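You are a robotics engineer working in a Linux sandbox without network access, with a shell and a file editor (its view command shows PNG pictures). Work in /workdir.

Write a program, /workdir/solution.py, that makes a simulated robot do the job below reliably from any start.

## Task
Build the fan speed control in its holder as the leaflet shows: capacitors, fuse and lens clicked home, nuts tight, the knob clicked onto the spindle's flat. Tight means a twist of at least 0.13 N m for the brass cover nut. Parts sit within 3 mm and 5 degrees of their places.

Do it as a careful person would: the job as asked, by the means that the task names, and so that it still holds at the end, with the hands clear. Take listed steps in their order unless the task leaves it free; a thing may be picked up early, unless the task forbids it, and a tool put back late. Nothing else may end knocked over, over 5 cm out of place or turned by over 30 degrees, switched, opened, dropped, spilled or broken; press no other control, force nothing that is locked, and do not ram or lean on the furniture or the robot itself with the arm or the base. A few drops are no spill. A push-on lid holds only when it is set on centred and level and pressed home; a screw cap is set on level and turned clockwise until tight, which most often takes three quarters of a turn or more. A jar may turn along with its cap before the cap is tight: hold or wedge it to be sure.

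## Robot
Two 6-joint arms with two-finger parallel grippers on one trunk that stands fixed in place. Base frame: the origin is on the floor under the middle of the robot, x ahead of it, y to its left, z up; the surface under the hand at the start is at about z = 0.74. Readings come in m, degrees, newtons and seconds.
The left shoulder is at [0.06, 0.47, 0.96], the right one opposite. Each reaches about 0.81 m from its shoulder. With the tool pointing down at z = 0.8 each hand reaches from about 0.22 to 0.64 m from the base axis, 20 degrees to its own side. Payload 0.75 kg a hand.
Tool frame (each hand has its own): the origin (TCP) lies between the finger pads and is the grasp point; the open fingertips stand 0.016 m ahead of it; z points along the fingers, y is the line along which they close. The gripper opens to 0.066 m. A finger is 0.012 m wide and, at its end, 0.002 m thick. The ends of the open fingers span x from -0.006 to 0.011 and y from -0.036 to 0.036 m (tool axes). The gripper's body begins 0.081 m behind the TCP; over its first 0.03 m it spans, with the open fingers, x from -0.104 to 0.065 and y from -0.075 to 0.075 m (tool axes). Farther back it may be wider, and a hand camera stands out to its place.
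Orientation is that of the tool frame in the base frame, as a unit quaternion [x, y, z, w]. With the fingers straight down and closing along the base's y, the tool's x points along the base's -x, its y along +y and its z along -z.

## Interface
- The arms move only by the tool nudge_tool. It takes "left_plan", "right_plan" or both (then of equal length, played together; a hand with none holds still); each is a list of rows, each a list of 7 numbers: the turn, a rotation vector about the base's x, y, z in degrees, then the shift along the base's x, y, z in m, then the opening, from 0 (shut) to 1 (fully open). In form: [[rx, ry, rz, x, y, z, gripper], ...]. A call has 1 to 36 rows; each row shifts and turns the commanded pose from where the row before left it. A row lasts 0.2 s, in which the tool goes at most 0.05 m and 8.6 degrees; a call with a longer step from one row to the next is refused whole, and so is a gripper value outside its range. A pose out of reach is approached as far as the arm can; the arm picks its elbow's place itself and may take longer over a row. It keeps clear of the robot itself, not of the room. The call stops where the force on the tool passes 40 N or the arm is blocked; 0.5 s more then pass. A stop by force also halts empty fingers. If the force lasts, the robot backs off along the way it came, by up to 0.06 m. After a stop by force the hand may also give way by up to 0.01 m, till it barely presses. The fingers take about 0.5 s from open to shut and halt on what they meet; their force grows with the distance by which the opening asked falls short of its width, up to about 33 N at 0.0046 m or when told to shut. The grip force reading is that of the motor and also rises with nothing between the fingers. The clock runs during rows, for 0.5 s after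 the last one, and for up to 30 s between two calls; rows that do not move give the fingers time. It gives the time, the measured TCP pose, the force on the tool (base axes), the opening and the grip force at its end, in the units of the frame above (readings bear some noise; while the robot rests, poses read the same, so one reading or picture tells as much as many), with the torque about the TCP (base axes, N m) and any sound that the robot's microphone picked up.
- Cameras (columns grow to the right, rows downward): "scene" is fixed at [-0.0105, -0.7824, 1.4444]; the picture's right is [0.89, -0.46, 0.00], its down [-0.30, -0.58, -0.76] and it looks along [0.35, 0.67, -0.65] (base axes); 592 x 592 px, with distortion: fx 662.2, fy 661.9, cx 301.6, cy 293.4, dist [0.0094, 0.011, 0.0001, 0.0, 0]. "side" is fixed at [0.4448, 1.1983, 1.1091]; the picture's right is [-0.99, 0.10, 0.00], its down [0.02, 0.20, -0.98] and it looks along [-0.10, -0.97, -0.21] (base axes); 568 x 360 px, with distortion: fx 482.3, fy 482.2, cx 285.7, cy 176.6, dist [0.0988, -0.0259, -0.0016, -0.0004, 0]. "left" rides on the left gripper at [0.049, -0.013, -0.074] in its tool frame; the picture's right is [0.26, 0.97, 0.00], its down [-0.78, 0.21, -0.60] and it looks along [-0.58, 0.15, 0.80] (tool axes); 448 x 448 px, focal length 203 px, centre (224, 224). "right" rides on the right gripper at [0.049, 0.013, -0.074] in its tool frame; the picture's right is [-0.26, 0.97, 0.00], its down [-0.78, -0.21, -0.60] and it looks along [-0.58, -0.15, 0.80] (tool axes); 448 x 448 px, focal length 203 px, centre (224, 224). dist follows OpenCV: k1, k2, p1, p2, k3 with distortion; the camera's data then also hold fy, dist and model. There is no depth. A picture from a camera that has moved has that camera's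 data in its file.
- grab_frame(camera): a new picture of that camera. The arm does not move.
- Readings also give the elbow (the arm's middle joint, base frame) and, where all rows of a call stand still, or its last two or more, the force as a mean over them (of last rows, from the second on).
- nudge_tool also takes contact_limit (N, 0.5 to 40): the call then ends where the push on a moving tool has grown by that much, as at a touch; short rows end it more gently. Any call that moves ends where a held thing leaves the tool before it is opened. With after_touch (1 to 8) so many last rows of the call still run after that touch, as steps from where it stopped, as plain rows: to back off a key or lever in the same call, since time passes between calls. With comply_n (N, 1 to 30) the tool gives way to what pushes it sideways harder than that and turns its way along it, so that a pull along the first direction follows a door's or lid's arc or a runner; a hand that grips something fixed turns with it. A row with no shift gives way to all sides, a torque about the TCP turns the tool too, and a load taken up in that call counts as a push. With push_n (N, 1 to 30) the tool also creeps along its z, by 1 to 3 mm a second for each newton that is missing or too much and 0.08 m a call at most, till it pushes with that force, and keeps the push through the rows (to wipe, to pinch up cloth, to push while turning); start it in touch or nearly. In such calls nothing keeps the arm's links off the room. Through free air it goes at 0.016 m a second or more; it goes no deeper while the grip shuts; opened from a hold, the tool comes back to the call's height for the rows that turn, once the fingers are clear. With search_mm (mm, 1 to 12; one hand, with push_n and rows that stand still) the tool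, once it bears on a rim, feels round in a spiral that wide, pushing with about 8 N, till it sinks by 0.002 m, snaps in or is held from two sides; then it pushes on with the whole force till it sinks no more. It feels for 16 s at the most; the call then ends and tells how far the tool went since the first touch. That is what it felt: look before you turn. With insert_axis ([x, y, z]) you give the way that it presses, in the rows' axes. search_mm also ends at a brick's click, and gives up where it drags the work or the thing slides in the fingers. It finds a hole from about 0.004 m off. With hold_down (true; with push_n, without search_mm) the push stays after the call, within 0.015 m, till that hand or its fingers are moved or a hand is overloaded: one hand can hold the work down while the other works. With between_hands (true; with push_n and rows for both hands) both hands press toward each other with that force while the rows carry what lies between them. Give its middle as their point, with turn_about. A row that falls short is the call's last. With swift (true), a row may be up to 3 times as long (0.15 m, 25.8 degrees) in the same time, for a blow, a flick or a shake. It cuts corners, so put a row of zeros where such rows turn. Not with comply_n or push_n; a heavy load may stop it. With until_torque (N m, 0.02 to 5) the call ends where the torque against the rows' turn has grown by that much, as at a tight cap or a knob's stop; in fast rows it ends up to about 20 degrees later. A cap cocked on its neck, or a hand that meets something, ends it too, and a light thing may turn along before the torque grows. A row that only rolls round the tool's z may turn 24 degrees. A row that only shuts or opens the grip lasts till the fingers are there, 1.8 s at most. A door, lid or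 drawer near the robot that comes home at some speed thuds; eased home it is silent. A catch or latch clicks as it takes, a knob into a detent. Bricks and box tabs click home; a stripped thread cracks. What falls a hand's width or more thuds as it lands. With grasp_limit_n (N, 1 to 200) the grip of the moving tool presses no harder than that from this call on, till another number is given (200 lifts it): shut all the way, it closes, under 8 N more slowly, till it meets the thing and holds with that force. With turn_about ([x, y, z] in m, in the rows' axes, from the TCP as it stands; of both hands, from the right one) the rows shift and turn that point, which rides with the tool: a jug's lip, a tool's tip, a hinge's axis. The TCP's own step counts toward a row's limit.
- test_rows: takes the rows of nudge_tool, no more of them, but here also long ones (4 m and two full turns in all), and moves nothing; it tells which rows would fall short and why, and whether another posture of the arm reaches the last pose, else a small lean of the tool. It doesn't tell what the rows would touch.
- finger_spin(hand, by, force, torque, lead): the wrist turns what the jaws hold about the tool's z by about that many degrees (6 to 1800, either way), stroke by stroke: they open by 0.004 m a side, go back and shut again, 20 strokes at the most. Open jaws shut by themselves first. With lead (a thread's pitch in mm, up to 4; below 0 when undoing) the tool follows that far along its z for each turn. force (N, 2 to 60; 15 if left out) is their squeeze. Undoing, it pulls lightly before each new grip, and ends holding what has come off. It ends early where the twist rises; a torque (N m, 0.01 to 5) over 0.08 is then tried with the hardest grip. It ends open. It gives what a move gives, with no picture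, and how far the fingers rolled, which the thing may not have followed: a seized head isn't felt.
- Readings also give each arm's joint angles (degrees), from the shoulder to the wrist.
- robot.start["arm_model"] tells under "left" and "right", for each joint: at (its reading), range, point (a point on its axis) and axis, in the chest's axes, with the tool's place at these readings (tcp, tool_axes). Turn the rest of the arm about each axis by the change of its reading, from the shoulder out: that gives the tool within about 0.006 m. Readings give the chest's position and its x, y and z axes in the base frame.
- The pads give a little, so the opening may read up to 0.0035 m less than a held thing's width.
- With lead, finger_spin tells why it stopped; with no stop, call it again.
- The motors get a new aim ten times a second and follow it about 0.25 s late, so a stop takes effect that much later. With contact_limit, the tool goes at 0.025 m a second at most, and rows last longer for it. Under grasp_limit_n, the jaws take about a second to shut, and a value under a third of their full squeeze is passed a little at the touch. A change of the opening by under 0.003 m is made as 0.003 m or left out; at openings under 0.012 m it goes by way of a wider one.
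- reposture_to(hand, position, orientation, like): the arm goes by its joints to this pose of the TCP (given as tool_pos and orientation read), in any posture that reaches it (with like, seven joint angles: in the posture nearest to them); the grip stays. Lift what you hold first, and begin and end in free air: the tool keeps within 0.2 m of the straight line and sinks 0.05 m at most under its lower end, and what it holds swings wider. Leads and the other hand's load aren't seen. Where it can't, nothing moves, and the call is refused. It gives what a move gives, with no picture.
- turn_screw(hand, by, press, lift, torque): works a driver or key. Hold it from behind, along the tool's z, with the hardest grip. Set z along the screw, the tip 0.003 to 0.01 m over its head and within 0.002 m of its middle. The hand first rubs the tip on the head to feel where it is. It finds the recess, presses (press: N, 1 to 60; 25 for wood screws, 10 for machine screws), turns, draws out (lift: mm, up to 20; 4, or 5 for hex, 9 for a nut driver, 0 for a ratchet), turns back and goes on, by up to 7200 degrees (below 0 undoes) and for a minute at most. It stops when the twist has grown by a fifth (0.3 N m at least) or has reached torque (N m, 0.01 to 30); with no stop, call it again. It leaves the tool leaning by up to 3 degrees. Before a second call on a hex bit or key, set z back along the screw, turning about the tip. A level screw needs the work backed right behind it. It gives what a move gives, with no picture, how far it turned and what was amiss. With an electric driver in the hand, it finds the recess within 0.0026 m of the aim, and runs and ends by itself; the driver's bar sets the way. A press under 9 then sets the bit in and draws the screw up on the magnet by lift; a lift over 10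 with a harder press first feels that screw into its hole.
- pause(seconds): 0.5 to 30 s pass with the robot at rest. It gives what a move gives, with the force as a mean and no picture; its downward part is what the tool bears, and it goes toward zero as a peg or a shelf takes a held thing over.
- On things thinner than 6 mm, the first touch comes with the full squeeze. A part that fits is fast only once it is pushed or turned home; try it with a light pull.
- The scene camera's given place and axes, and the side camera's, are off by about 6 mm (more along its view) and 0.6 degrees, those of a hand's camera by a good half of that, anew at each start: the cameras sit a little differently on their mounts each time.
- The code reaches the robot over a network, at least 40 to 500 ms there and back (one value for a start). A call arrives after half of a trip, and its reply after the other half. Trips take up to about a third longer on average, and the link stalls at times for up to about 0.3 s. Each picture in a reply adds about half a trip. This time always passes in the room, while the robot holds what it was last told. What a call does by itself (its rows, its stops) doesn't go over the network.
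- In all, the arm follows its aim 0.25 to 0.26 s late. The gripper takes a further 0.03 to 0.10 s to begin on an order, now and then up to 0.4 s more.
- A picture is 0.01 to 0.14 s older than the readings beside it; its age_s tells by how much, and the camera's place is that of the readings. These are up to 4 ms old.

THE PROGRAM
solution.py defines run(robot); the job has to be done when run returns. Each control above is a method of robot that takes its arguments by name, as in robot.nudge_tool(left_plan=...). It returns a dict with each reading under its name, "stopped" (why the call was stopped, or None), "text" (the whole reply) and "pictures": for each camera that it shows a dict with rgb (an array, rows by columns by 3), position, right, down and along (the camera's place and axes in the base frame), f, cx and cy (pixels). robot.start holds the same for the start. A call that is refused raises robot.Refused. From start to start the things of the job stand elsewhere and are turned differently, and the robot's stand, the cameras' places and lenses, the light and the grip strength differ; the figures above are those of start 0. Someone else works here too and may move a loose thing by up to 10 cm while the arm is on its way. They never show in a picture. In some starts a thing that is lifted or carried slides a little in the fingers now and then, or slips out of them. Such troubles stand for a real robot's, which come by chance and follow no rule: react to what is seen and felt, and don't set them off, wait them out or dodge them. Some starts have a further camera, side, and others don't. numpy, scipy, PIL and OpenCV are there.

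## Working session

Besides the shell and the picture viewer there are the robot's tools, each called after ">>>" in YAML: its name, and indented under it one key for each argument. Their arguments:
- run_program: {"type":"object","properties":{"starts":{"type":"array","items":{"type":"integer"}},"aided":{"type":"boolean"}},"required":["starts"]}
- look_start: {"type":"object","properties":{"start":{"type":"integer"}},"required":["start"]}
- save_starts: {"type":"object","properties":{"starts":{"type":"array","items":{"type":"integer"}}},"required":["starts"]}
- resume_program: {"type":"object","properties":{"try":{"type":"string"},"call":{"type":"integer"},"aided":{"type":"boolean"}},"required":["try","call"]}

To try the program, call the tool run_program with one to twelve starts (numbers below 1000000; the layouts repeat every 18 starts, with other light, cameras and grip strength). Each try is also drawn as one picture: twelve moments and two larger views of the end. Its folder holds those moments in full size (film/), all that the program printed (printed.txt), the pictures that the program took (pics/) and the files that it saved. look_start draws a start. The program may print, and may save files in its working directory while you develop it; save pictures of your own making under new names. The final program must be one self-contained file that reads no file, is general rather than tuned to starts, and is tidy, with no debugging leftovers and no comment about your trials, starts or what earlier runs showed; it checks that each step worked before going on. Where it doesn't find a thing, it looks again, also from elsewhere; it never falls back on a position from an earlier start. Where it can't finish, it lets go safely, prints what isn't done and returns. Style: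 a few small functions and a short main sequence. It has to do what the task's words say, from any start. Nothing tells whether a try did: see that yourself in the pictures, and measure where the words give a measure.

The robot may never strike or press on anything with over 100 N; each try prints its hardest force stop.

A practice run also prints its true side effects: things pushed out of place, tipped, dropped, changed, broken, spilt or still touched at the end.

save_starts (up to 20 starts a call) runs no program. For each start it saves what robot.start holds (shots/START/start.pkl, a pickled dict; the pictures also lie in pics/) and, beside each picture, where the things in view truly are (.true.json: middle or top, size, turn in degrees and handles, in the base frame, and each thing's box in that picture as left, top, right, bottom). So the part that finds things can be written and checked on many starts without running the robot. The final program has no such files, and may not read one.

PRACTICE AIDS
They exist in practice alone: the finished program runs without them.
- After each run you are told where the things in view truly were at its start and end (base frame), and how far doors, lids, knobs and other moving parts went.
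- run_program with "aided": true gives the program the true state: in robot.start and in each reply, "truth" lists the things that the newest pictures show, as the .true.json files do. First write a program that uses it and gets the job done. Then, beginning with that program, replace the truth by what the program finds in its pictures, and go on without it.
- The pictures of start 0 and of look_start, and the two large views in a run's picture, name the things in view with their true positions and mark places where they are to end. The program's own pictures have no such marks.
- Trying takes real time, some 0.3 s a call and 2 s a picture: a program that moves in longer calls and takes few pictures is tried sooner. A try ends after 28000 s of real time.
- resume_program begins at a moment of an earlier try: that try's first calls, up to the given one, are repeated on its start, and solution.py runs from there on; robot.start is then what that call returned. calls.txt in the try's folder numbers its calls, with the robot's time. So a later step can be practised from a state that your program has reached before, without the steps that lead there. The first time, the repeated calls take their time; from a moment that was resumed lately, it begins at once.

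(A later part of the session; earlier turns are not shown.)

```bash
cd /workdir; grep -n -E "twist|sweep|SETBACK" runs/028_start48/printed.txt | cut -c1-220 | sed 's/  */ /g' | tail -70
```

```text
599: 3078 twist 13.4 [0.13 0.12 0.11 0.15] 0.08 [ 4.19 -0.6 -1.12] [ 5.26 1.91 -2.5 ] [-14. -13.2 3.5]
607: 3113 twist 13.7 [0.23 0.28 0.24 0.2 ] 0.19 [ 3.79 -0.75 -1.3 ] [ 5.35 2.24 -2.22] [-7.9 -9.6 0.7]
611: 3135 twist 13.3 [0.29 0.14 0.2 0.16] 0.15 [ 4.06 -0.57 -1.16] [ 7.44 2. -1.33] [-6.4 -8.7 0.6]
616: 3159 twist 12.7 [0.29 0.12 0.19 0.15] 0.14 [ 4.36 -0.63 -1.5 ] [ 9.67 1.93 -1.33] [-5.1 -8. 1.8]
621: 3184 twist 13.3 [0.29 0.18 0.18 0.14] 0.15 [ 4.94 -0.3 -1.22] [ 7.44 2.69 -2.68] [-4.6 -6.1 0.5]
626: 3209 twist 13.6 [0.19 0.2 0.2 0.16] 0.13 [ 4.59 -1.03 -1.41] [ 5.24 1.74 -2.31] [-12.1 -12. 2.5]
630: 3231 twist 13.2 [0.19 0.28 0.19 0.2 ] 0.16 [ 3.65 -1.04 -1.44] [ 6.81 2.4 -2.98] [-5.5 -8.9 1.3]
634: 3252 twist 13.3 [0.12 0.26 0.21 0.16] 0.13 [ 4.37 -0.71 -1.44] [ 7.34 2.4 -2.91] [-6.1 -8. 1.9]
636: 3259 SETBACK the far nut does not come tight
642: 3283 sweep right 50 h60 t35 low h15 t35 low 36.3
646: 3309 twist 27.8 [0.03 0.08 0.11 0.12] 0.09 [ 3.27 -0.65 -1.31] [ 2.78 -0.95 -0.5 ] [-9.3 -9. 2.2]
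649: 3325 twist 28.0 [0.08 0.1 0.07 0.06] -0.01 [ 3.37 0.25 -0.55] [ 4.67 4.04 -1.44] [-12.1 -10.3 2.8]
654: 3348 twist 13.2 [0.19 0.32 0.24 0.23] 0.17 [ 4.35 -0.89 -0.91] [ 8.7 2.08 -1.71] [-5.5 -8. 0.4]
658: 3369 twist 13.1 [0.08 0.11 0.17 0.19] 0.06 [ 5.38 -0.08 -1.87] [ 8.99 2.37 -3.1 ] [-3.4 -5.6 0.8]
666: 3403 twist 13.4 [0.24 0.27 0.21 0.21] 0.15 [ 4.57 -0.83 -0.76] [ 7.92 2.16 -1.54] [-5.3 -7.6 1. ]
671: 3427 twist 13.1 [0.22 0.26 0.22 0.18] 0.14 [ 4.59 -0.63 -0.64] [8.83 1.99 0.12] [-7.1 -7.8 -0.2]
676: 3450 twist 13.0 [0.25 0.23 0.25 0.12] 0.13 [ 4.64 -0.52 -0.92] [9.62 1.97 0.16] [-7.1 -8.3 0.3]
680: 3470 twist 13.7 [0.28 0.23 0.21 0.21] 0.15 [ 3.55 -0.36 -0.41] [ 7.25 1.73 -0.07] [-7. -7.5 -0.9]
685: 3494 twist 13.7 [0.35 0.31 0.26 0.25] 0.22 [ 3.6 -0.43 -0.31] [7.21 1.9 0.11] [-7.3 -7.5 0.8]
689: 3514 twist 13.4 [0.29 0.34 0.16 0.3 ] 0.19 [ 3.88 -1.08 -0.19] [ 7.57 2.39 -0.18] [-7.3 -9.4 1.1]
695: 3542 twist 13.4 [0.26 0.36 0.15 0.21] 0.16 [ 4.38 -1.01 -0.77] [ 8.28 2.12 -2.14] [-7.5 -8.7 -0.6]
703: 3575 twist 13.0 [0.26 0.2 0.23 0.18] 0.14 [ 5.23 -1.28 -1.29] [ 9.58 1.52 -2.2 ] [-7.4 -7.6 0.5]
707: 3596 twist 13.0 [0.31 0.22 0.18 0.23] 0.15 [ 4.93 -1.14 -1.15] [ 9.6 2.19 -1.87] [-7.1 -7.9 0.6]
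715: 3630 twist 13.1 [0.15 0.17 0.23 0.18] 0.1 [ 4.99 -0.95 -0.3 ] [ 9.23 1.22 -0.07] [ -9.7 -10. 0.7]
723: 3664 twist 13.3 [0.2 0.2 0.3 0.17] 0.14 [ 4.93 -1.72 -0.44] [9.18 0.73 1.91] [-11.8 -11.3 0.3]
727: 3685 twist 13.2 [0.21 0.24 0.23 0.22] 0.14 [ 4.04 -0.31 -0.6 ] [ 8.85 2.42 -0.18] [-7. -8.9 -0.2]
735: 3719 twist 13.0 [0.24 0.18 0.27 0.07] 0.11 [ 4.55 -0.4 -0.86] [9.88 2.02 0.37] [ -7.7 -10.4 -0.5]
739: 3740 twist 13.3 [0.31 0.24 0.29 0.2 ] 0.18 [ 3.96 -0.75 -0.24] [ 8.91 2.27 -0.05] [-7.3 -8.1 0.3]
741: 3746 SETBACK the far nut does not come tight
747: 3768 sweep right 50 h60 t35 low h15 t35 low 36.55
754: 3800 twist 28.0 [-0. 0.05 0.08 0.06] 0.05 [ 3.17 0.14 -1.47] [ 2.03 -1.53 -0.41] [-12. -9.7 2.6]
758: 3819 twist 28.0 [-0.01 0. 0.13 0.07] 0.0 [ 2.61 -0.25 -0.58] [ 1.88 -1.02 -0.12] [-12.2 -11.1 2.5]
763: 3842 twist 13.4 [0.27 0.23 0.22 0.21] 0.18 [ 3.96 -0.74 -1.16] [ 7.33 2.35 -2.63] [-5.8 -7.5 1.5]
766: 3860 twist 13.3 [0.27 0.24 0.24 0.18] 0.19 [ 4.38 -1.08 -0.56] [ 8.08 1.99 -1.37] [-7.4 -9.2 1.6]
770: 3880 twist 13.6 [0.26 0.24 0.28 0.21] 0.2 [ 4.36 -1.67 -0.81] [ 7.28 2.4 -2.12] [-6. -6.8 0.6]
774: 3901 twist 13.1 [0.23 0.25 0.26 0.22] 0.19 [ 4.98 -0.83 -1.33] [ 9.26 1.61 -2.02] [-3.3 -5.1 2. ]
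781: 3930 twist 13.7 [0.34 0.3 0.18 0.29] 0.23 [ 3.92 -0.84 -0.14] [ 6.91 2.46 -1.13] [-5.7 -8.5 1.1]
786: 3954 twist 13.4 [0.23 0.28 0.19 0.21] 0.18 [ 4.52 -0.61 -0.6 ] [ 8.11 1.79 -0.88] [-7. -8.7 0.6]
794: 3988 twist 13.0 [0.24 0.25 0.28 0.15] 0.18 [ 4.9 0.19 -0.61] [ 9.84 2.3 -0.66] [-5.6 -8.8 1. ]
798: 4008 twist 13.3 [0.24 0.33 0.2 0.13] 0.18 [ 4.3 -0.32 -1.04] [ 9.34 2.18 -1.59] [-5.7 -7.5 0.8]
802: 4029 twist 13.0 [0.24 0.35 0.19 0.16] 0.19 [ 5.37 -1.2 -1.28] [10.12 1.86 -1.32] [-6.7 -8.4 0.4]
806: 4050 twist 13.2 [0.21 0.32 0.2 0.19] 0.18 [ 4.7 -0.5 -0.54] [9.26 1.76 0.06] [-7.9 -8.6 0.9]
811: 4074 twist 13.2 [0.22 0.18 0.19 0.25] 0.16 [ 4.45 -0.68 -1.03] [ 9.02 2.24 -1.68] [-6.9 -8.4 0.9]
818: 4105 twist 13.0 [0.19 0.32 0.17 0.26] 0.19 [ 4.4 -0.75 -0.76] [ 9.22 2.18 -1.95] [-6.3 -7.1 0.1]
825: 4135 twist 13.2 [0.24 0.32 0.23 0.26] 0.21 [ 4.72 -0.88 -0.88] [ 9.03 1.88 -0.7 ] [-5.9 -8.9 0.4]
831: 4162 twist 13.0 [0.14 0.34 0.23 0.24] 0.19 [ 5.01 -0.45 -0.95] [ 9.53 1.73 -0.52] [-7.1 -7.4 0.7]
836: 4186 twist 13.0 [0.19 0.26 0.24 0.23] 0.18 [ 4.4 -0.88 -1.08] [ 9.81 1.69 -0.17] [-8.2 -8.9 -0.1]
840: 4207 twist 13.2 [0.26 0.32 0.17 0.23] 0.2 [ 4.58 -0.84 -0.64] [9.34 1.54 0.72] [-8.4 -8.8 0. ]
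842: 4214 SETBACK the far nut does not come tight
848: 4237 sweep right 50 h60 t35 low h15 t35 low 36.33
852: 4264 twist 28.0 [0.02 0.07 0.08 0.08] 0.06 [ 3.16 0.24 -0.82] [ 0.92 -0.47 0.13] [-11.6 -10.6 2.5]
856: 4284 twist 28.0 [0.02 0.07 0.08 0.07] -0.0 [ 3.64 -0.24 -0.55] [ 2.61 -0.86 0.98] [-11.4 -11. 1.8]
862: 4310 twist 13.3 [0.18 0.34 0.25 0.25] 0.19 [ 4.37 -0.08 -1.03] [ 8.9 2.37 -0.03] [-6.2 -6.8 1. ]
866: 4330 twist 13.1 [0.18 0.27 0.16 0.27] 0.16 [ 4.77 -0.97 -0.79] [ 9.73 1.97 -0.06] [-8. -7.8 -0.4]
870: 4351 twist 13.1 [0.2 0.28 0.17 0.22] 0.16 [ 4.82 -0.85 -1.65] [ 8.75 2.27 -3.28] [-5.2 -7.3 1.7]
876: 4378 twist 13.4 [0.26 0.27 0.19 0.2 ] 0.17 [ 4.2 -0.07 -0.71] [ 8.44 2.61 -0.42] [-6.3 -8.4 1.3]
882: 4405 twist 13.1 [0.19 0.28 0.24 0.18] 0.16 [ 4.21 -0.69 -0.43] [9.33 1.81 0.12] [6.3 4.4 0.6]
889: 4436 twist 13.2 [0.22 0.2 0.17 0.13] 0.12 [ 4.38 -0.98 -1.09] [ 8.75 2.72 -2.5 ] [-6.9 -8.5 1.1]
895: 4463 twist 13.2 [0.24 0.32 0.14 0.16] 0.15 [ 4.26 -1. -0.95] [ 8.27 2.26 -2.16] [ 1.5 -1.3 0.7]
899: 4484 twist 13.1 [0.27 0.27 0.17 0.14] 0.16 [ 4.11 -1.18 -0.53] [8.92 2.03 0.24] [-7.8 -9.1 0.2]
904: 4508 twist 13.4 [0.17 0.28 0.28 0.23] 0.18 [ 4.92 -0.39 -0.65] [ 8.28 2.17 -1.65] [-8. -8.3 0.7]
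910: 4536 twist 13.0 [0.3 0.24 0.22 0.1 ] 0.16 [ 4.38 -1.31 -0.73] [ 9.54 1.62 -0.11] [-8. -8.9 1.1]
915: 4560 twist 13.2 [0.28 0.25 0.31 0.13] 0.18 [ 5.05 -1.03 -1.09] [ 9.29 1.88 -0.57] [-8.2 -9.5 0.6]
920: 4584 twist 13.2 [0.26 0.28 0.3 0.14] 0.19 [ 4.22 -0.43 -1.35] [ 8.3 2.04 -1.3 ] [-7.8 -9.8 0.1]
926: 4612 twist 13.1 [0.27 0.22 0.21 0.12] 0.15 [ 4.62 -0.85 -0.59] [9.87 1.32 0.9 ] [-9.2 -8.8 1.6]
930: 4633 twist 13.2 [0.31 0.28 0.23 0.14] 0.18 [ 4.44 -0.1 -0.61] [ 8.58 2.57 -1.24] [-7.3 -8.8 1. ]
934: 4653 twist 13.2 [0.33 0.18 0.26 0.17] 0.17 [ 4.59 -0.75 -1.32] [ 8.55 2.06 -1.22] [-7.6 -9.2 0. ]
938: 4674 twist 13.4 [0.31 0.21 0.23 0.17] 0.17 [ 5.09 -0.62 -1.54] [ 8.24 2.28 -2.33] [-7.4 -8.4 0.1]
940: 4681 SETBACK the far nut does not come tight
941:ABORT ('SETBACK', 9)
```

```bash
cd /workdir; grep -n -E "twist|sweep|SETBACK" runs/028_start52/printed.txt | cut -c1-220 | sed 's/  */ /g' | tail -70
```

```text
555: 3082 twist 13.5 [0.27 0.18 0.28 0.37] 0.24 [ 5.21 -0.87 -1.5 ] [ 6.65 0.87 -2.53] [-6.9 -9.2 1.4]
559: 3104 twist 13.5 [0.35 0.36 0.23 0.35] 0.28 [ 3.82 -0.91 -0.47] [ 7.72 1.02 -1.21] [-5.1 -7.5 0.9]
563: 3127 twist 13.8 [0.3 0.22 0.21 0.35] 0.23 [ 4.95 -0.97 -1.43] [ 6.45 1.09 -2.14] [-6.4 -8.4 0.4]
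567: 3150 twist 13.8 [0.25 0.23 0.26 0.35] 0.24 [ 4.45 -0.16 -1. ] [ 5.79 1.16 -1.71] [-5.4 -7.7 1.4]
572: 3176 twist 13.5 [0.23 0.41 0.2 0.35] 0.26 [ 3.84 -0.37 -0.61] [ 7.08 1.58 -2.04] [-3.7 -6.7 0.7]
578: 3205 twist 13.3 [0.25 0.39 0.24 0.4 ] 0.28 [ 4.49 -1. -0.98] [ 8.67 0.67 -2.76] [-2.7 -3.6 0. ]
582: 3228 twist 13.3 [0.32 0.44 0.16 0.42] 0.3 [ 3.53 -0.85 -1.22] [ 7.51 0.27 -2.51] [ 2.6 -0.2 -0.9]
589: 3261 twist 13.5 [0.42 0.4 0.28 0.33] 0.32 [ 4.23 -0.26 -1.06] [ 7.85 0.85 -2.58] [-4.7 -6.1 1.8]
591: 3268 SETBACK the far nut does not come tight
597: 3290 sweep right 50 h65 t30 low h20 t30 low 35.12
600: 3311 twist 28.1 [0.02 0.09 0.01 0.01] 0.03 [ 3.01 0.39 -0.82] [ 4.96 4.53 -1.37] [-4.4 -6.2 1.8]
604: 3333 twist 28.1 [0.07 0.05 0.05 0.01] 0.01 [ 3. -0. -0.21] [ 5.33 3.51 -1.35] [-3.2 -4.4 1.5]
610: 3361 twist 13.3 [0.33 0.33 0.27 0.29] 0.26 [ 5.07 -0.27 -1.08] [ 9.48 1.07 -2.8 ] [-4.1 -7.2 -0.4]
615: 3386 twist 13.5 [0.29 0.38 0.25 0.38] 0.29 [ 4.66 -0.35 -0.5 ] [ 8. 1.06 -1.42] [-3.6 -5.3 -0.3]
619: 3408 twist 13.5 [0.39 0.4 0.24 0.35] 0.31 [ 4.78 -0.31 -0.77] [ 8.77 0.53 -0.78] [3.9 2.1 0.6]
623: 3430 twist 13.5 [0.35 0.41 0.24 0.38] 0.31 [ 4.37 -0.61 -0.35] [ 8.29 0.73 -0.54] [-4.7 -7.2 -0.2]
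627: 3451 twist 13.5 [0.25 0.4 0.25 0.34] 0.27 [ 4.84 -0.85 -0.68] [ 8.69 0.49 -0.97] [-4.8 -7. -1.1]
633: 3480 twist 13.5 [0.37 0.36 0.27 0.38] 0.31 [ 4.53 -1.21 -0.86] [ 8.61 0.8 -1.53] [-5.2 -8.3 0.4]
637: 3501 twist 13.5 [0.37 0.32 0.23 0.33] 0.28 [ 4.36 -0.46 -0.6 ] [ 8.2 0.67 -2.23] [-3.4 -6.7 0.7]
644: 3534 twist 13.5 [0.35 0.4 0.25 0.34] 0.3 [ 4.7 -0.67 -0.62] [ 8.28 0.77 -1.29] [ 2.5 -0.2 0.9]
652: 3569 twist 13.5 [0.38 0.41 0.22 0.38] 0.31 [ 3.58 -0.08 -0.3 ] [ 8.11 0.59 -0.27] [-5.1 -7.8 -1.4]
657: 3594 twist 13.8 [0.36 0.42 0.29 0.36] 0.32 [ 3.28 -1.01 -0.44] [ 7.45 0.78 -1.19] [-3.4 -6.3 0.1]
661: 3616 twist 13.5 [0.4 0.39 0.26 0.34] 0.31 [ 4.62 -1.14 -1.54] [ 8.97 0.86 -2.03] [-4.4 -6.5 0.1]
665: 3637 twist 13.8 [0.44 0.38 0.26 0.33] 0.32 [ 3.91 -0.84 0.08] [ 7.96 1.09 -0.15] [-3.9 -6.1 0. ]
668: 3656 twist 13.5 [0.42 0.34 0.29 0.29] 0.3 [ 5.11 -0.02 -0.89] [ 9.16 1.02 -2.84] [-5.5 -9.1 0.1]
673: 3680 twist 13.5 [0.49 0.39 0.27 0.32] 0.33 [ 5.01 -1.02 -0.69] [ 9.05 1.19 -1. ] [-4.7 -6.9 -0.8]
676: 3699 twist 13.5 [0.4 0.45 0.23 0.36] 0.32 [ 3.98 -0.62 -0.2 ] [ 8.08 1.16 -2.15] [-4.4 -7.2 0.2]
683: 3732 twist 13.5 [0.38 0.41 0.31 0.28] 0.31 [ 4.23 -0.9 -0.43] [ 9.59 -0.3 1.55] [-5.8 -8.9 -0.3]
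685: 3739 SETBACK the far nut does not come tight
691: 3760 sweep right 50 h65 t35 low h20 t35 low 45.22
695: 3786 twist 28.6 [-0.01 -0. 0.07 0.06] 0.03 [ 3.85 -1.1 -1.61] [ 2.27 -2.06 -0.66] [ -8.8 -10.3 2.1]
701: 3815 twist 28.6 [0.02 0.01 0.07 0.01] 0.0 [ 3.34 0.7 -1.21] [ 3.94 0.95 -1.39] [-7.2 -9.7 2.4]
706: 3841 twist 13.3 [0.28 0.39 0.31 0.37] 0.31 [ 4.36 -0.31 -1.11] [ 8.49 0.9 -0.67] [-3.3 -6.6 1.1]
710: 3864 twist 13.3 [0.33 0.38 0.24 0.32] 0.29 [ 4.26 -0.25 -0.88] [ 8.3 1.14 -2.11] [-4.8 -7.2 0.8]
717: 3898 twist 13.3 [0.39 0.39 0.21 0.36] 0.31 [ 4.24 -0.84 -1.13] [ 8.34 1.19 -2.19] [-1.4 -5.6 0.8]
721: 3920 twist 13.3 [0.33 0.4 0.17 0.32] 0.27 [ 4.21 -0.95 -1.4 ] [ 8.43 0.95 -2.26] [-3.2 -6.3 0.9]
727: 3949 twist 13.3 [0.38 0.4 0.2 0.38] 0.31 [ 4.66 0.26 -0.42] [ 9.54 0.57 -0.59] [-2.6 -6.1 -0.3]
731: 3972 twist 13.5 [0.31 0.41 0.25 0.38] 0.31 [ 3.95 -0.32 -1.45] [ 7.08 1.49 -2.86] [-1.3 -3.8 1. ]
734: 3992 twist 13.5 [0.41 0.46 0.22 0.31] 0.32 [ 2.99 0.93 -0.52] [ 7.58 2.45 -2.36] [-2.8 -6.3 2.6]
737: 4011 twist 13.5 [0.26 0.31 0.25 0.35] 0.26 [ 3.71 -0.98 -0.73] [ 7.17 1.7 -2.51] [-4.4 -6.6 1.2]
740: 4030 twist 13.5 [0.31 0.45 0.28 0.36] 0.32 [ 3.47 -0.55 -0.19] [ 7.3 1.46 -1.13] [-2.7 -6.1 0.9]
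746: 4059 twist 13.5 [0.36 0.37 0.28 0.4 ] 0.33 [ 3.96 -0.93 -0.52] [ 7.09 0.9 -1.46] [-2.9 -5. 0.3]
750: 4082 twist 13.3 [0.3 0.39 0.26 0.42] 0.31 [ 3.75 -1.24 -0.96] [ 7.66 0.91 -1.78] [-3.3 -5.4 0.4]
755: 4109 twist 13.5 [0.33 0.45 0.16 0.39] 0.3 [ 3.3 -0.14 -0.32] [ 6.99 0.64 -0.8 ] [-1.2 -4.8 -0.3]
759: 4131 twist 13.0 [0.26 0.39 0.22 0.26] 0.25 [ 4.36 -0.71 -1.57] [10.23 0.93 -1.99] [-2.4 -5.3 -0.5]
763: 4154 twist 13.5 [0.27 0.46 0.27 0.33] 0.3 [ 3.32 -0.1 -1.27] [ 6.62 1.2 -1.33] [-3.5 -6.8 1.6]
766: 4174 twist 13.5 [0.37 0.38 0.27 0.33] 0.31 [ 3.68 -1.12 -0.62] [ 6.64 0.85 -2.24] [-4.5 -6.2 1.2]
769: 4193 twist 13.5 [0.31 0.5 0.19 0.25] 0.28 [ 3.25 -0.22 -0.32] [ 6.22 2.29 -2.13] [-4.3 -8.4 2.6]
771: 4200 SETBACK the far nut does not come tight
777: 4221 sweep right 50 h65 t35 low h20 t35 low 44.9
785: 4261 twist 27.6 [0.07 0.02 0.02 0.02] 0.03 [ 0.95 -1.37 -3.21] [ 2.24 2.25 -4. ] [ -8.8 -10.3 3.3]
790: 4287 twist 27.8 [0.09 0.04 0.05 0.03] 0.02 [ 2.51 0.62 -1.91] [ 3.81 1.74 -3.25] [-8.1 -8.7 3.6]
794: 4310 twist 13.5 [0.38 0.38 0.21 0.37] 0.29 [ 3.41 -0.27 -1.43] [ 7.09 1.39 -1.4 ] [-1.2 -2.7 0. ]
798: 4332 twist 13.5 [0.38 0.4 0.24 0.31] 0.29 [ 3.73 -0.49 -0.37] [ 7.99 0.95 -1.29] [-3.9 -6.8 0.4]
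802: 4355 twist 13.5 [0.28 0.25 0.23 0.35] 0.23 [ 5.26 -0.22 -1.21] [ 7.71 1.41 -2.52] [-5. -6.5 1. ]
806: 4379 twist 13.3 [0.23 0.32 0.18 0.3 ] 0.21 [ 5.27 -1.2 -1.87] [ 8.06 0.95 -3.38] [-4.1 -5.6 2.3]
810: 4402 twist 13.5 [0.31 0.48 0.24 0.34] 0.3 [ 3.25 0.65 -0.87] [ 7.36 2.23 -2.14] [-3.5 -5.5 -0.1]
816: 4432 twist 13.5 [0.3 0.4 0.16 0.35] 0.26 [ 5.1 0.19 -0.74] [ 8.75 0.97 -2.16] [-3.6 -5.4 0.1]
820: 4454 twist 13.3 [0.3 0.44 0.15 0.38] 0.28 [ 4.61 -0.91 -1.14] [ 8.13 1.28 -2.96] [-4.5 -5.9 1.2]
824: 4477 twist 13.3 [0.31 0.4 0.24 0.34] 0.28 [ 3.75 -1.31 -1.53] [ 7.12 1.14 -3.29] [-4.8 -7. 1.4]
830: 4507 twist 13.0 [0.25 0.39 0.2 0.27] 0.23 [ 5.8 -0.33 -1.86] [ 9.89 1.26 -3.96] [-3.1 -4.6 0.3]
834: 4530 twist 13.3 [0.3 0.43 0.18 0.33] 0.27 [ 3.8 -0.64 -0.65] [ 7.73 1.47 -2.14] [-2.5 -5.2 -0.5]
838: 4552 twist 13.3 [0.28 0.37 0.18 0.34] 0.25 [ 4.22 -0.71 -0.23] [ 7.78 1.43 -2.56] [-2.4 -3.9 -0.3]
842: 4575 twist 13.3 [0.3 0.41 0.19 0.28] 0.25 [ 4.18 -1.27 -1.02] [ 8.17 1.15 -3.21] [-4.2 -6.8 0.7]
846: 4599 twist 13.3 [0.33 0.38 0.19 0.36] 0.27 [ 4.97 -0.47 -1.47] [ 7.48 1.3 -3.04] [-1.2 -1.8 0.5]
850: 4622 twist 13.0 [0.27 0.35 0.26 0.3 ] 0.25 [ 5.05 -1.02 -0.88] [ 9.95 0.54 -1.24] [-4.3 -6.1 -0.7]
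856: 4652 twist 13.3 [0.3 0.39 0.2 0.24] 0.24 [ 3.88 -0.68 -0.63] [ 8.69 1.24 -2.71] [-4.4 -7.8 -0.1]
860: 4676 twist 13.0 [0.29 0.38 0.13 0.28] 0.23 [ 5.4 -1.33 -1.58] [ 9.67 1.4 -3.96] [-3.8 -5.2 0.4]
862: 4683 SETBACK the far nut does not come tight
863:ABORT ('SETBACK', 9)
```

```bash
cd /workdir; for r in 36 39 40 44 45 46 49 51; do echo == $r; grep -E " twist |takes a twist|sweep" runs/028_start$r/printed.txt | sed 's/  */ /g' | cut -c1-125; done | grep -v -E "twist 2[78]\." 
```

```text
== 36
 1841 sweep right 150 h125 t0 low h-20 t0 low 70.61
 2134 sweep right 50 h-35 t0 low h-80 t0 low 72.76
 2234 twist 14.5 [0.24 0.33 0.36 0.31] 0.21 [ 1.56 -0.56 1.84] [ 1.01 -0.09 2.18] [-3.7 -5.3 2.3]
 2266 twist 14.5 [0.4 0.28 0.34 0.3 ] 0.24 [ 2.46 -1.18 1.61] [ 1.37 -0.95 1.63] [6. 8.7 0.6]
The near nut takes a twist of 0.22 N m.
 2402 sweep right 150 h120 t10 low h-25 t10 low 49.52
 2695 sweep right 50 h70 t5 low h25 t5 low 53.36
 2789 twist 14.5 [0.18 0.24 0.19 0.17] 0.12 [3.51 1.3 1.84] [3.04 1.37 1.78] [-7.3 -6.9 -1.3]
 2822 twist 14.5 [0.2 0.28 0.27 0.28] 0.18 [ 5.61 -0.62 1.75] [ 4.92 -0.88 1.81] [-7.2 -7.3 3.3]
 2854 twist 14.5 [0.26 0.23 0.24 0.24] 0.17 [4.76 0.4 1.43] [3.96 0.75 1.74] [ 0.8 -0.2 5.7]
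The far nut takes a twist of 0.17 N m.
== 39
 1629 sweep right 150 h130 t0 low h-15 t0 low 73.5
 1914 sweep right 50 h-35 t0 low h-80 t0 low 75.35
 1977 twist 14.3 [0.54 0.31 0.28 0.33] 0.28 [ 3.7 -0.12 -0.47] [ 3.3 -0.21 -0.34] [ 8.5 7.5 -5.2]
 1996 twist 14.3 [0.36 0.26 0.35 0.55] 0.3 [ 3.61 0.4 -0.71] [ 4.48 0.37 -0.71] [ 6.3 4.2 -4.9]
The near nut takes a twist of 0.29 N m.
 2182 sweep right 150 h-145 t0 low h70 t0 low 48.09
 2457 sweep right 50 h-55 t0 low h-100 t0 low 51.16
 2530 twist 14.3 [0.26 0.31 0.25 0.24] 0.15 [ 4.37 0.16 -1.14] [ 4.73 0.27 -1.33] [ 5.6 4.6 -2.6]
 2548 twist 14.4 [0.36 0.29 0.38 0.44] 0.25 [ 3.61 0.06 -1.21] [ 4.14 0.15 -1.3 ] [4. 3. 4.2]
The far nut takes a twist of 0.20 N m.
== 40
 1488 sweep left 150 h-35 t0 low h180 t0 low 49.97
 1829 sweep left 50 h-85 t0 low h-130 t0 low 49.43
 1888 twist 14.6 [0.25 0.24 0.33 0.35] 0.16 [ 3.21 0.37 -1.06] [ 3.48 1.14 -0.92] [ 7.9 -8.7 -2. ]
 1907 twist 14.3 [0.35 0.27 0.32 0.35] 0.19 [ 3.05 0.09 -0.7 ] [ 2.62 0.6 -0.36] [-0.1 0.8 -6.3]
The near nut takes a twist of 0.18 N m.
 2023 sweep left 130 h20 t30 low h-105 t30 low 39.08
 2368 sweep left 50 h-20 t20 low h-65 t20 low 50.88
 2436 twist 14.6 [0.11 0.12 0.14 0.18] 0.06 [ 4.01 -0.16 -0.17] [ 4.33 0.36 -0.51] [-8.1 6.2 1.7]
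 2454 twist 14.6 [0.15 0.18 0.26 0.21] 0.13 [ 4.09 -1.04 -0.48] [ 3.85 -0.28 -0.36] [-9.2 6.6 3.1]
 2486 twist 14.6 [0.25 0.27 0.25 0.28] 0.19 [ 4.36 0.52 -0.43] [ 4.93 0.43 -0.5 ] [-9.3 7.2 1.9]
 2518 twist 14.6 [0.27 0.34 0.25 0.24] 0.2 [ 3.62 0.06 -0.21] [ 3.81 0.21 -0.51] [-8.3 6.2 1.8]
The far nut takes a twist of 0.19 N m.
== 44
 1462 sweep right 150 h125 t0 low h-20 t0 low 62.05
 1742 sweep right 50 h-35 t0 low h-80 t0 low 63.44
 1809 twist 14.4 [0.47 0.21 0.25 0.26] 0.2 [ 2.88 -0.4 -1.13] [ 2.58 0.09 -1.14] [3.6 3.8 0.4]
 1824 twist 14.4 [0.34 0.42 0.27 0.4 ] 0.26 [ 3.8 1.09 -1.26] [ 4.5 0.64 -1.24] [ 8.2 7.8 -2.3]
The near nut takes a twist of 0.23 N m.
 1924 sweep right 150 h115 t15 low h-30 t15 low 36.59
 2228 sweep right 50 h65 t15 low h20 t15 low 55.89
 2284 twist 14.4 [0.1 0.12 0.13 0.16] 0.07 [ 3.55 -0.09 -0.33] [ 3.47 0.23 -0.35] [-7.3 -8. -0.4]
 2299 twist 14.4 [0.31 0.21 0.13 0.22] 0.16 [ 3.05 -0.23 -0.17] [ 5.12 0.5 -0.94] [-4.8 -3.4 -1. ]
 2317 twist 14.4 [0.15 0.21 0.16 0.22] 0.12 [ 4.39 -0.28 -0.65] [ 4.14 0.16 -0.71] [-10.1 -10.6 3.3]
 2338 twist 14.8 [0.26 0.23 0.2 0.23] 0.17 [ 2.68 -0.01 -0.74] [ 2.54 0.41 -0.62] [-8.3 -8.8 1.8]
 2353 twist 14.4 [0.42 0.41 0.29 0.22] 0.28 [ 3.87 -0.47 -0.7 ] [ 6.26 0.36 -1.35] [-6.8 -8.1 -0.3]
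The far nut takes a twist of 0.22 N m.
== 45
 1804 sweep left 150 h35 t15 low h-110 t15 low 37.5
 2128 sweep left 50 h-15 t10 low h-60 t10 low 48.58
 2198 twist 14.5 [0.16 0.19 0.14 0.16] 0.09 [ 3.47 0.3 -1.19] [ 2.78 -0.28 -1.29] [-10.7 7.5 1.7]
 2222 twist 14.8 [0.22 0.21 0.19 0.26] 0.15 [ 3.43 0.08 -1.03] [ 3.74 0.27 -1.1 ] [-5. 4.7 3.1]
 2253 twist 14.5 [0.25 0.26 0.32 0.26] 0.2 [ 3.66 0.76 -0.77] [ 3.42 -0.88 -0.85] [-8.7 7.6 1.7]
The near nut takes a twist of 0.18 N m.
 2458 sweep left 95 h10 t35 low h-80 t35 low 35.73
 2917 sweep left 50 h-10 t35 low h-55 t35 low 50.01
 2994 twist 13.9 [0.34 0.28 0.14 0.12] 0.18 [ 3.43 0.17 -1.2 ] [ 4.56 0.67 -2.29] [-8.1 4.4 1.1]
 3019 twist 13.6 [0.21 0.1 0.16 0.32] 0.15 [ 4.37 0.09 -1.83] [ 5.73 0.79 -3.15] [-9.6 4.4 1.8]
 3052 twist 13.9 [0.38 0.18 0.16 0.19] 0.18 [ 3.29 0.71 -0.83] [ 5.35 0.84 -2.51] [-7.7 3.5 0.9]
The far nut takes a twist of 0.18 N m.
== 46
 1279 sweep right 150 h120 t15 low h-25 t15 low 48.81
 1560 sweep right 50 h65 t5 low h20 t5 low 50.9
 1624 twist 14.6 [0.13 0.17 0.18 0.17] 0.1 [ 3.7 -0.32 -0.88] [ 3.45 0.54 -1.25] [-10.8 -9.8 1.2]
 1640 twist 14.6 [0.21 0.25 0.22 0.18] 0.16 [ 2.85 -0.02 -0.69] [ 2.96 0.4 -0.92] [ 2.5 1.5 -4. ]
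 1662 twist 14.6 [0.23 0.2 0.25 0.22] 0.16 [ 3.46 -0.35 -1.08] [ 3.33 -0.11 -1.22] [-9.4 -9.7 1. ]
 1682 twist 14.3 [0.27 0.41 0.31 0.33] 0.27 [ 3.61 0.17 -1.63] [ 3.66 0.02 -1.65] [-7.8 -7.8 1.3]
The near nut takes a twist of 0.22 N m.
 1780 sweep right 120 h95 t35 low h-20 t35 low 35.07
 2145 sweep right 50 h60 t25 low h15 t25 low 48.34
 2201 twist 13.8 [0.41 0.43 0.25 0.32] 0.31 [ 4.43 -0.95 -0.98] [ 6.95 0.67 -2.04] [-5.1 -6.8 1.7]
 2220 twist 14.6 [0.17 0.19 0.21 0.21] 0.16 [ 3.82 -0.16 -1.16] [ 3.91 0.11 -0.87] [-9. -9.2 2.9]
 2240 twist 14.0 [0.37 0.25 0.14 0.12] 0.18 [ 4.87 -0.79 -1.23] [ 6.37 0.57 -2.05] [-6. -6.9 0.4]
The far nut takes a twist of 0.17 N m.
== 49
 1888 sweep right 105 h95 t35 low h-5 t35 low 40.51
 2273 sweep right 50 h70 t30 low h25 t30 low 50.48
 2350 twist 14.1 [0.15 0.13 0.17 0.19] 0.11 [ 4.56 -0.41 -0.77] [ 5.29 0.74 -1.26] [ -8.5 -11.2 2.5]
 2371 twist 14.1 [0.18 0.2 0.19 0.22] 0.15 [ 3.27 -0.45 -0.24] [ 4.32 0.82 -0.8 ] [ -9. -10.9 3.7]
 2391 twist 14.1 [0.2 0.17 0.18 0.37] 0.18 [ 3.38 0.11 -0.24] [ 4.2 0.59 -0.73] [-7.1 -7.8 1.4]
The near nut takes a twist of 0.16 N m.
 2473 sweep right 35 h55 t40 low h25 t40 low 36.62
 3250 sweep right 25 h50 t40 low h30 t40 low 29.62
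 3315 twist 13.7 [0.11 0.09 0.12 0.11] 0.08 [ 3.69 -0.61 -1.87] [ 3.83 -0.16 -2.49] [-13.1 -12.5 3. ]
 3334 twist 14.1 [0.12 0.12 0.14 0.11] 0.09 [ 3.5 -0.2 -1.77] [ 3.38 0.4 -1.73] [ -9.4 -10.5 2.7]
 3353 twist 13.7 [0.14 0.27 0.35 0.12] 0.19 [ 3.37 -0.06 -1.39] [ 4.32 0.16 -2.75] [-12. -12.9 3. ]
 3368 twist 14.1 [0.13 0.17 0.14 0.13] 0.11 [ 2.89 -0.46 -1.04] [ 2.73 0.14 -1.09] [ -9.2 -11.4 4.7]
 3400 twist 13.7 [0.29 0.35 0.41 0.38] 0.33 [ 2.98 -0.09 -0.67] [ 6.02 -0.25 0.11] [ -7.7 -10.7 -1. ]
 3432 twist 14.1 [0.33 0.38 0.43 0.38] 0.35 [ 5.08 0.28 -1.22] [ 6.18 0.71 -1.61] [-6.9 -8.9 0.8]
The far nut takes a twist of 0.23 N m.
== 51
 1406 sweep right 150 h130 t0 low h-15 t0 low 36.22
 1707 sweep right 50 h75 t10 low h30 t10 low 55.67
 1776 twist 14.6 [0.17 0.17 0.17 0.17] 0.11 [ 3.75 -0.39 -0.28] [ 4.04 0.08 -0.41] [ -7.7 -10.3 1.5]
 1794 twist 14.4 [0.22 0.26 0.26 0.3 ] 0.2 [ 2.76 -0.17 -0.36] [ 2.98 0.06 -0.2 ] [-3.1 -4.9 4.9]
 1815 twist 14.4 [0.27 0.3 0.22 0.23] 0.2 [ 3.64 -0.16 -0.01] [ 4.07 0.85 -0.34] [-5.4 -8.2 -0.2]
The near nut takes a twist of 0.20 N m.
 1933 sweep right 115 h100 t35 low h-10 t35 low 40.83
 2295 sweep right 50 h70 t30 low h25 t30 low 55.48
 2361 twist 13.9 [0.2 0.12 0.12 0.11] 0.1 [ 3.75 -0.7 -0.8 ] [ 5.62 0.98 -1.4 ] [ -9.5 -10.8 2.7]
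 2386 twist 13.9 [0.15 0.14 0.16 0.2 ] 0.12 [ 4.57 -0.46 -0.99] [ 6.03 0.53 -1.36] [-5.6 -8.8 0.2]
 2405 twist 14.1 [0.16 0.1 0.13 0.19] 0.1 [ 4.29 -0.76 -1.02] [ 4.66 1.26 -1.2 ] [ -7.2 -10.6 3.7]
 2427 twist 14.4 [0.21 0.19 0.16 0.19] 0.15 [ 3.51 -0.08 -0.53] [ 3.89 0.95 -0.46] [ -8.1 -11.1 2.7]
 2450 twist 14.1 [0.2 0.27 0.21 0.2 ] 0.18 [ 4.84 -0.69 -1.26] [ 5.43 0.58 -1.5 ] [ -8.7 -10.7 2. ]
The far nut takes a twist of 0.16 N m.
```

```bash
cd /workdir; for r in 36 49 51 44; do echo == $r; awk '/carry knob/{f=1} f' runs/028_start$r/printed.txt | grep -v -E "stroke|assembly" | sed 's/  */ /g' | cut -c1-170 | tail -42; done
```

```text
== 36
 2961 carry knob right 31.4 h101 t41 top h100 t8 top True
 2966 approach knob 0.56 [-0.65 0.01 -0.22 -0. 0. -0.54]
 2976 gripped 30.4 31.4
 2978 load knob 1 [0.42 0.55 0.61] [ 0.45 -0.65 0.22 -1.01 0. 0.28]
 2984 load knob 0 [0.51 0.54 0.58] [-0. -0. -0. -0. 0. 0.]
 2992 load knob 0 [0.56 0.59 0.62] [-0. -0. 0. -0. 0. 0.]
 2997 peck [0. 0.] [ 0.94 1.46 14.04 0.41 -0.63 0.6 ] [1.4 1.3 9.5]
 3002 peck [-0. 0.] [-1.9 -2.05 8.06 -0.32 -0.32 0.8 ] [-1.8 -2.8 1.9]
 3005 lowered 7.5 5.64 [-2.6 -2.5 2.2]
 3005 pointing 12 14.62 0 ([0.413, -0.109, 0.821], -94.0, 2) ([0.421, -0.108, 0.791], -81.0, 2) [-2.6 -2.5 2.2]
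 3007 pointing 12 0.92 13.16 ([0.413, -0.109, 0.821], -80.0, 2) ([0.421, -0.106, 0.791], -70.0, 2) [-6.2 -4.5 0.3]
 3007 pointing -12 -23.29 13.16 ([0.413, -0.109, 0.821], -80.0, 2) ([0.421, -0.106, 0.791], -70.0, 2) [-6.2 -4.5 0.3]
 3012 pointing -12 -1.35 -7.8 ([0.413, -0.109, 0.821], -101.0, 2) ([0.421, -0.108, 0.791], -84.0, 2) [ 8.8 6.4 -2.4]
 3013 pointing -12 -0.38 -9.02 ([0.413, -0.109, 0.822], -103.0, 2) ([0.421, -0.108, 0.791], -85.0, 2) [ 6.2 6.7 -2.7]
 3013 pointing 0 11.65 -9.02 ([0.413, -0.109, 0.822], -103.0, 2) ([0.421, -0.108, 0.791], -85.0, 2) [ 6.2 6.7 -2.7]
 3016 pointing 0 0.67 1.47 ([0.413, -0.108, 0.822], -92.0, 2) ([0.421, -0.108, 0.791], -84.0, 1) [-3.4 -2.5 1.1]
 3019 lowered 10.0 4.16 [2.2 3.6 4.3]
 3021 lowered 12.5 4.09 [0.7 0.2 7. ]
 3023 lowered 15.0 3.64 [ 2.6 2.3 10.4]
 3025 press 8 3.52 [-3.4 -2.1 14.3]
 3027 SOUND ['heard: snap']
 3027 press 15 2.52 [-1.1 -0.8 19.2]
 3029 pointing 0 2.01 0 ([0.414, -0.107, 0.818], -94.0, 1) ([0.422, -0.107, 0.791], -85.0, 1) [-1.5 0.7 6.2]
 3031 pointing 0 -0.41 1.8 ([0.414, -0.107, 0.818], -91.0, 1) ([0.422, -0.107, 0.791], -82.0, 1) [-3.7 -3.3 2.9]
 3035 CK 1080 done knob
The fan speed control is built.
real 3877.558622598648 cpu 488.537436963
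 
== 49
 3553 carry knob right 31.4 h77 t23 top h135 t22 top False
 3571 approach knob 0.62 [-0.08 0.31 -0.39 -0. -0. 0.27]
 3586 gripped 30.8 31.4
 3589 load knob 1 [0.51 0.55 0.71] [-0.01 -0.23 -0. -0.01 0. -0.33]
 3605 put [-0.41 0.21 0.54 -0.32 0.26 0.18]
 3620 inspect knob 3 0.6 0.44
 3620 carry knob right 31.4 h-36 t38 top h11 t38 top True
 3627 approach knob 0.66 [ 0.6 -0.29 -0.34 0. 0.01 0.08]
 3636 gripped 30.4 31.4
 3638 load knob 1 [0.42 0.65 0.67] [ 0.33 -0.31 0.15 -0.08 -0. -0.01]
 3644 load knob 0 [0.57 0.58 0.6 ] [-0. 0. 0. 0. 0. 0.]
 3654 load knob 0 [0.56 0.59 0.61] [-0. -0. 0. -0. -0. 0.]
 3660 peck [0. 0.] [-1.17 -0.91 7.47 -0.46 0.17 0.2 ] [-3.8 -4.9 2.5]
 3662 lowered 7.5 4.68 [-1.6 -2.6 2.3]
 3662 pointing 12 11.31 0 ([0.564, -0.058, 0.821], -89.0, 0) ([0.572, -0.058, 0.791], -88.0, 1) [-1.6 -2.6 2.3]
 3665 pointing 12 1.57 10.18 ([0.565, -0.059, 0.821], -79.0, 0) ([0.572, -0.058, 0.791], -90.0, 1) [ 7.9 8. -3.2]
 3667 pointing 12 0.23 11.59 ([0.565, -0.059, 0.821], -78.0, 0) ([0.572, -0.058, 0.791], -90.0, 1) [ 8.7 10.8 -3.4]
 3667 pointing -12 -23.97 11.59 ([0.565, -0.059, 0.821], -78.0, 0) ([0.572, -0.058, 0.791], -90.0, 1) [ 8.7 10.8 -3.4]
 3671 pointing -12 -2.97 -9.98 ([0.564, -0.059, 0.821], -99.0, 0) ([0.572, -0.06, 0.791], -100.0, 1) [-3.8 -5.8 -0.6]
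 3672 pointing -12 -0.18 -12.65 ([0.565, -0.059, 0.821], -102.0, 0) ([0.572, -0.061, 0.791], -107.0, 1) [-6.7 -9.4 2.7]
 3672 pointing 0 12.05 -12.65 ([0.565, -0.059, 0.821], -102.0, 0) ([0.572, -0.061, 0.791], -107.0, 1) [-6.7 -9.4 2.7]
 3675 pointing 0 1.03 -1.8 ([0.565, -0.059, 0.821], -91.0, 0) ([0.572, -0.06, 0.791], -102.0, 1) [ 9.6 10.7 -4. ]
 3678 lowered 10.0 3.38 [-2.4 -1.5 3.5]
 3680 lowered 12.5 3.14 [-1.1 -0.9 4. ]
 3682 lowered 15.0 3.17 [0.2 1.3 6.8]
 3684 press 8 2.82 [-2.1 -0.5 12.8]
 3686 SOUND ['heard: snap']
 3686 press 15 1.97 [-3. -1.4 18.6]
 3688 pointing 0 1.31 0 ([0.566, -0.059, 0.818], -91.0, 2) ([0.573, -0.06, 0.791], -102.0, 2) [1.9 1.9 3.7]
 3690 pointing 0 0.13 1.18 ([0.566, -0.059, 0.819], -90.0, 2) ([0.572, -0.06, 0.791], -101.0, 2) [ 8.2 10.1 -4.2]
 3695 CK 1516 done knob
The fan speed control is built.
real 4264.845352649689 cpu 314.6045256
 
== 51
 2547 carry knob right 31.4 h171 t20 top h21 t23 top True
 2557 approach knob 0.67 [-0.39 -0.58 -0.6 0.01 -0.01 0.83]
 2573 gripped 30.4 31.4
 2575 load knob 1 [0.41 0.61 0.65] [-0.56 -0.6 -0.3 -0.25 -0. -0.05]
 2588 load knob 0 [0.6 0.59 0.61] [-0. -0. 0. -0. -0. -0.]
 2598 load knob 0 [0.62 0.62 0.64] [-0. -0. 0. -0. 0. -0.]
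 2604 peck [0. 0.] [-1.79 -1.56 6.11 -0.58 -0.28 0. ] [-0.7 -3.2 2.7]
 2606 lowered 7.5 4.47 [-3.9 -5.1 3.9]
 2606 pointing 12 11.63 0 ([0.464, -0.059, 0.82], -91.0, 3) ([0.472, -0.058, 0.791], -90.0, 1) [-3.9 -5.1 3.9]
 2608 pointing 12 1.22 10.46 ([0.463, -0.057, 0.82], -80.0, 3) ([0.472, -0.058, 0.791], -89.0, 1) [ 6.5 7.2 -2.2]
 2608 pointing -12 -22.87 10.46 ([0.463, -0.057, 0.82], -80.0, 3) ([0.472, -0.058, 0.791], -89.0, 1) [ 6.5 7.2 -2.2]
 2612 pointing -12 -1.23 -10.12 ([0.464, -0.059, 0.82], -101.0, 3) ([0.472, -0.059, 0.791], -94.0, 1) [-4.7 -8. 2. ]
 2612 pointing 0 10.82 -10.12 ([0.464, -0.059, 0.82], -101.0, 3) ([0.472, -0.059, 0.791], -94.0, 1) [-4.7 -8. 2. ]
 2615 pointing 0 -0.12 -0.38 ([0.464, -0.059, 0.82], -91.0, 3) ([0.472, -0.059, 0.791], -96.0, 1) [ 5.1 6.7 -3.9]
 2618 lowered 10.0 4.46 [-2. 0.8 5.4]
 2619 lowered 12.5 4.04 [-6.2 -5.2 7. ]
 2621 lowered 15.0 3.94 [-5. -2.7 8.3]
 2623 press 8 3.62 [-3.9 -3.4 14.3]
 2625 SOUND ['heard: snap']
 2625 press 15 2.83 [-4.1 -3.3 19.2]
 2627 pointing 0 -0.45 0 ([0.466, -0.057, 0.818], -90.0, 2) ([0.473, -0.058, 0.791], -95.0, 2) [-2.2 1.7 5.9]
 2631 CK 1002 done knob
The fan speed control is built.
real 3304.148300886154 cpu 317.128744344
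 
== 44
 2465 carry knob right 31.4 h-72 t16 top h100 t15 top True
 2479 approach knob 0.67 [-0.28 -0. -0.57 -0.01 0.01 0.58]
 2491 gripped 30.4 31.4
 2494 load knob 1 [0.47 0.55 0.62] [ 0.11 -0.44 0.05 -0.24 -0. -0.07]
 2507 load knob 0 [0.64 0.66 0.71] [ 0. -0. 0. -0. -0. -0.]
 2518 load knob 0 [0.63 0.62 0.69] [-0. -0. 0. -0. 0. -0.]
 2523 peck [0. 0.] [-1.47 -0.54 7.14 -0.07 0.01 -0.03] [1. 1.2 2.6]
 2525 lowered 7.5 4.85 [0.1 0. 2.1]
 2525 pointing 12 11.16 0 ([0.463, -0.108, 0.82], -91.0, 1) ([0.471, -0.108, 0.791], -88.0, 1) [0.1 0. 2.1]
 2527 pointing 12 0.68 10.05 ([0.463, -0.108, 0.821], -81.0, 1) ([0.471, -0.107, 0.791], -85.0, 1) [-7.4 -5.1 0.7]
 2527 pointing -12 -23.45 10.05 ([0.463, -0.108, 0.821], -81.0, 1) ([0.471, -0.107, 0.791], -85.0, 1) [-7.4 -5.1 0.7]
 2531 pointing -12 -2.28 -11.06 ([0.464, -0.109, 0.821], -102.0, 1) ([0.472, -0.108, 0.791], -87.0, 1) [ 9.4 6.4 -3.4]
 2533 pointing -12 0.07 -13.11 ([0.464, -0.109, 0.822], -104.0, 1) ([0.472, -0.108, 0.791], -91.0, 1) [ 4.9 4.1 -3.4]
 2533 pointing 0 11.9 -13.11 ([0.464, -0.109, 0.822], -104.0, 1) ([0.472, -0.108, 0.791], -90.0, 1) [ 4.9 4.1 -3.4]
 2536 pointing 0 1.07 -2.4 ([0.463, -0.108, 0.821], -93.0, 1) ([0.471, -0.108, 0.791], -90.0, 1) [-6.6 -4.7 0.7]
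 2538 lowered 10.0 3.83 [-0.9 0.4 4.9]
 2540 lowered 12.5 3.73 [-2. -1. 7.2]
 2542 lowered 15.0 3.73 [0.6 0.9 8.8]
 2544 press 8 3.43 [ 0.4 0.6 14. ]
 2546 SOUND ['heard: snap']
 2546 press 15 2.03 [ 2.2 2.3 20.5]
 2548 pointing 0 0.97 0 ([0.466, -0.107, 0.818], -94.0, 1) ([0.472, -0.107, 0.791], -91.0, 1) [-4.7 -3.3 5.8]
 2552 CK 989 done knob
The fan speed control is built.
real 3080.594689846039 cpu 318.509211523
 
```

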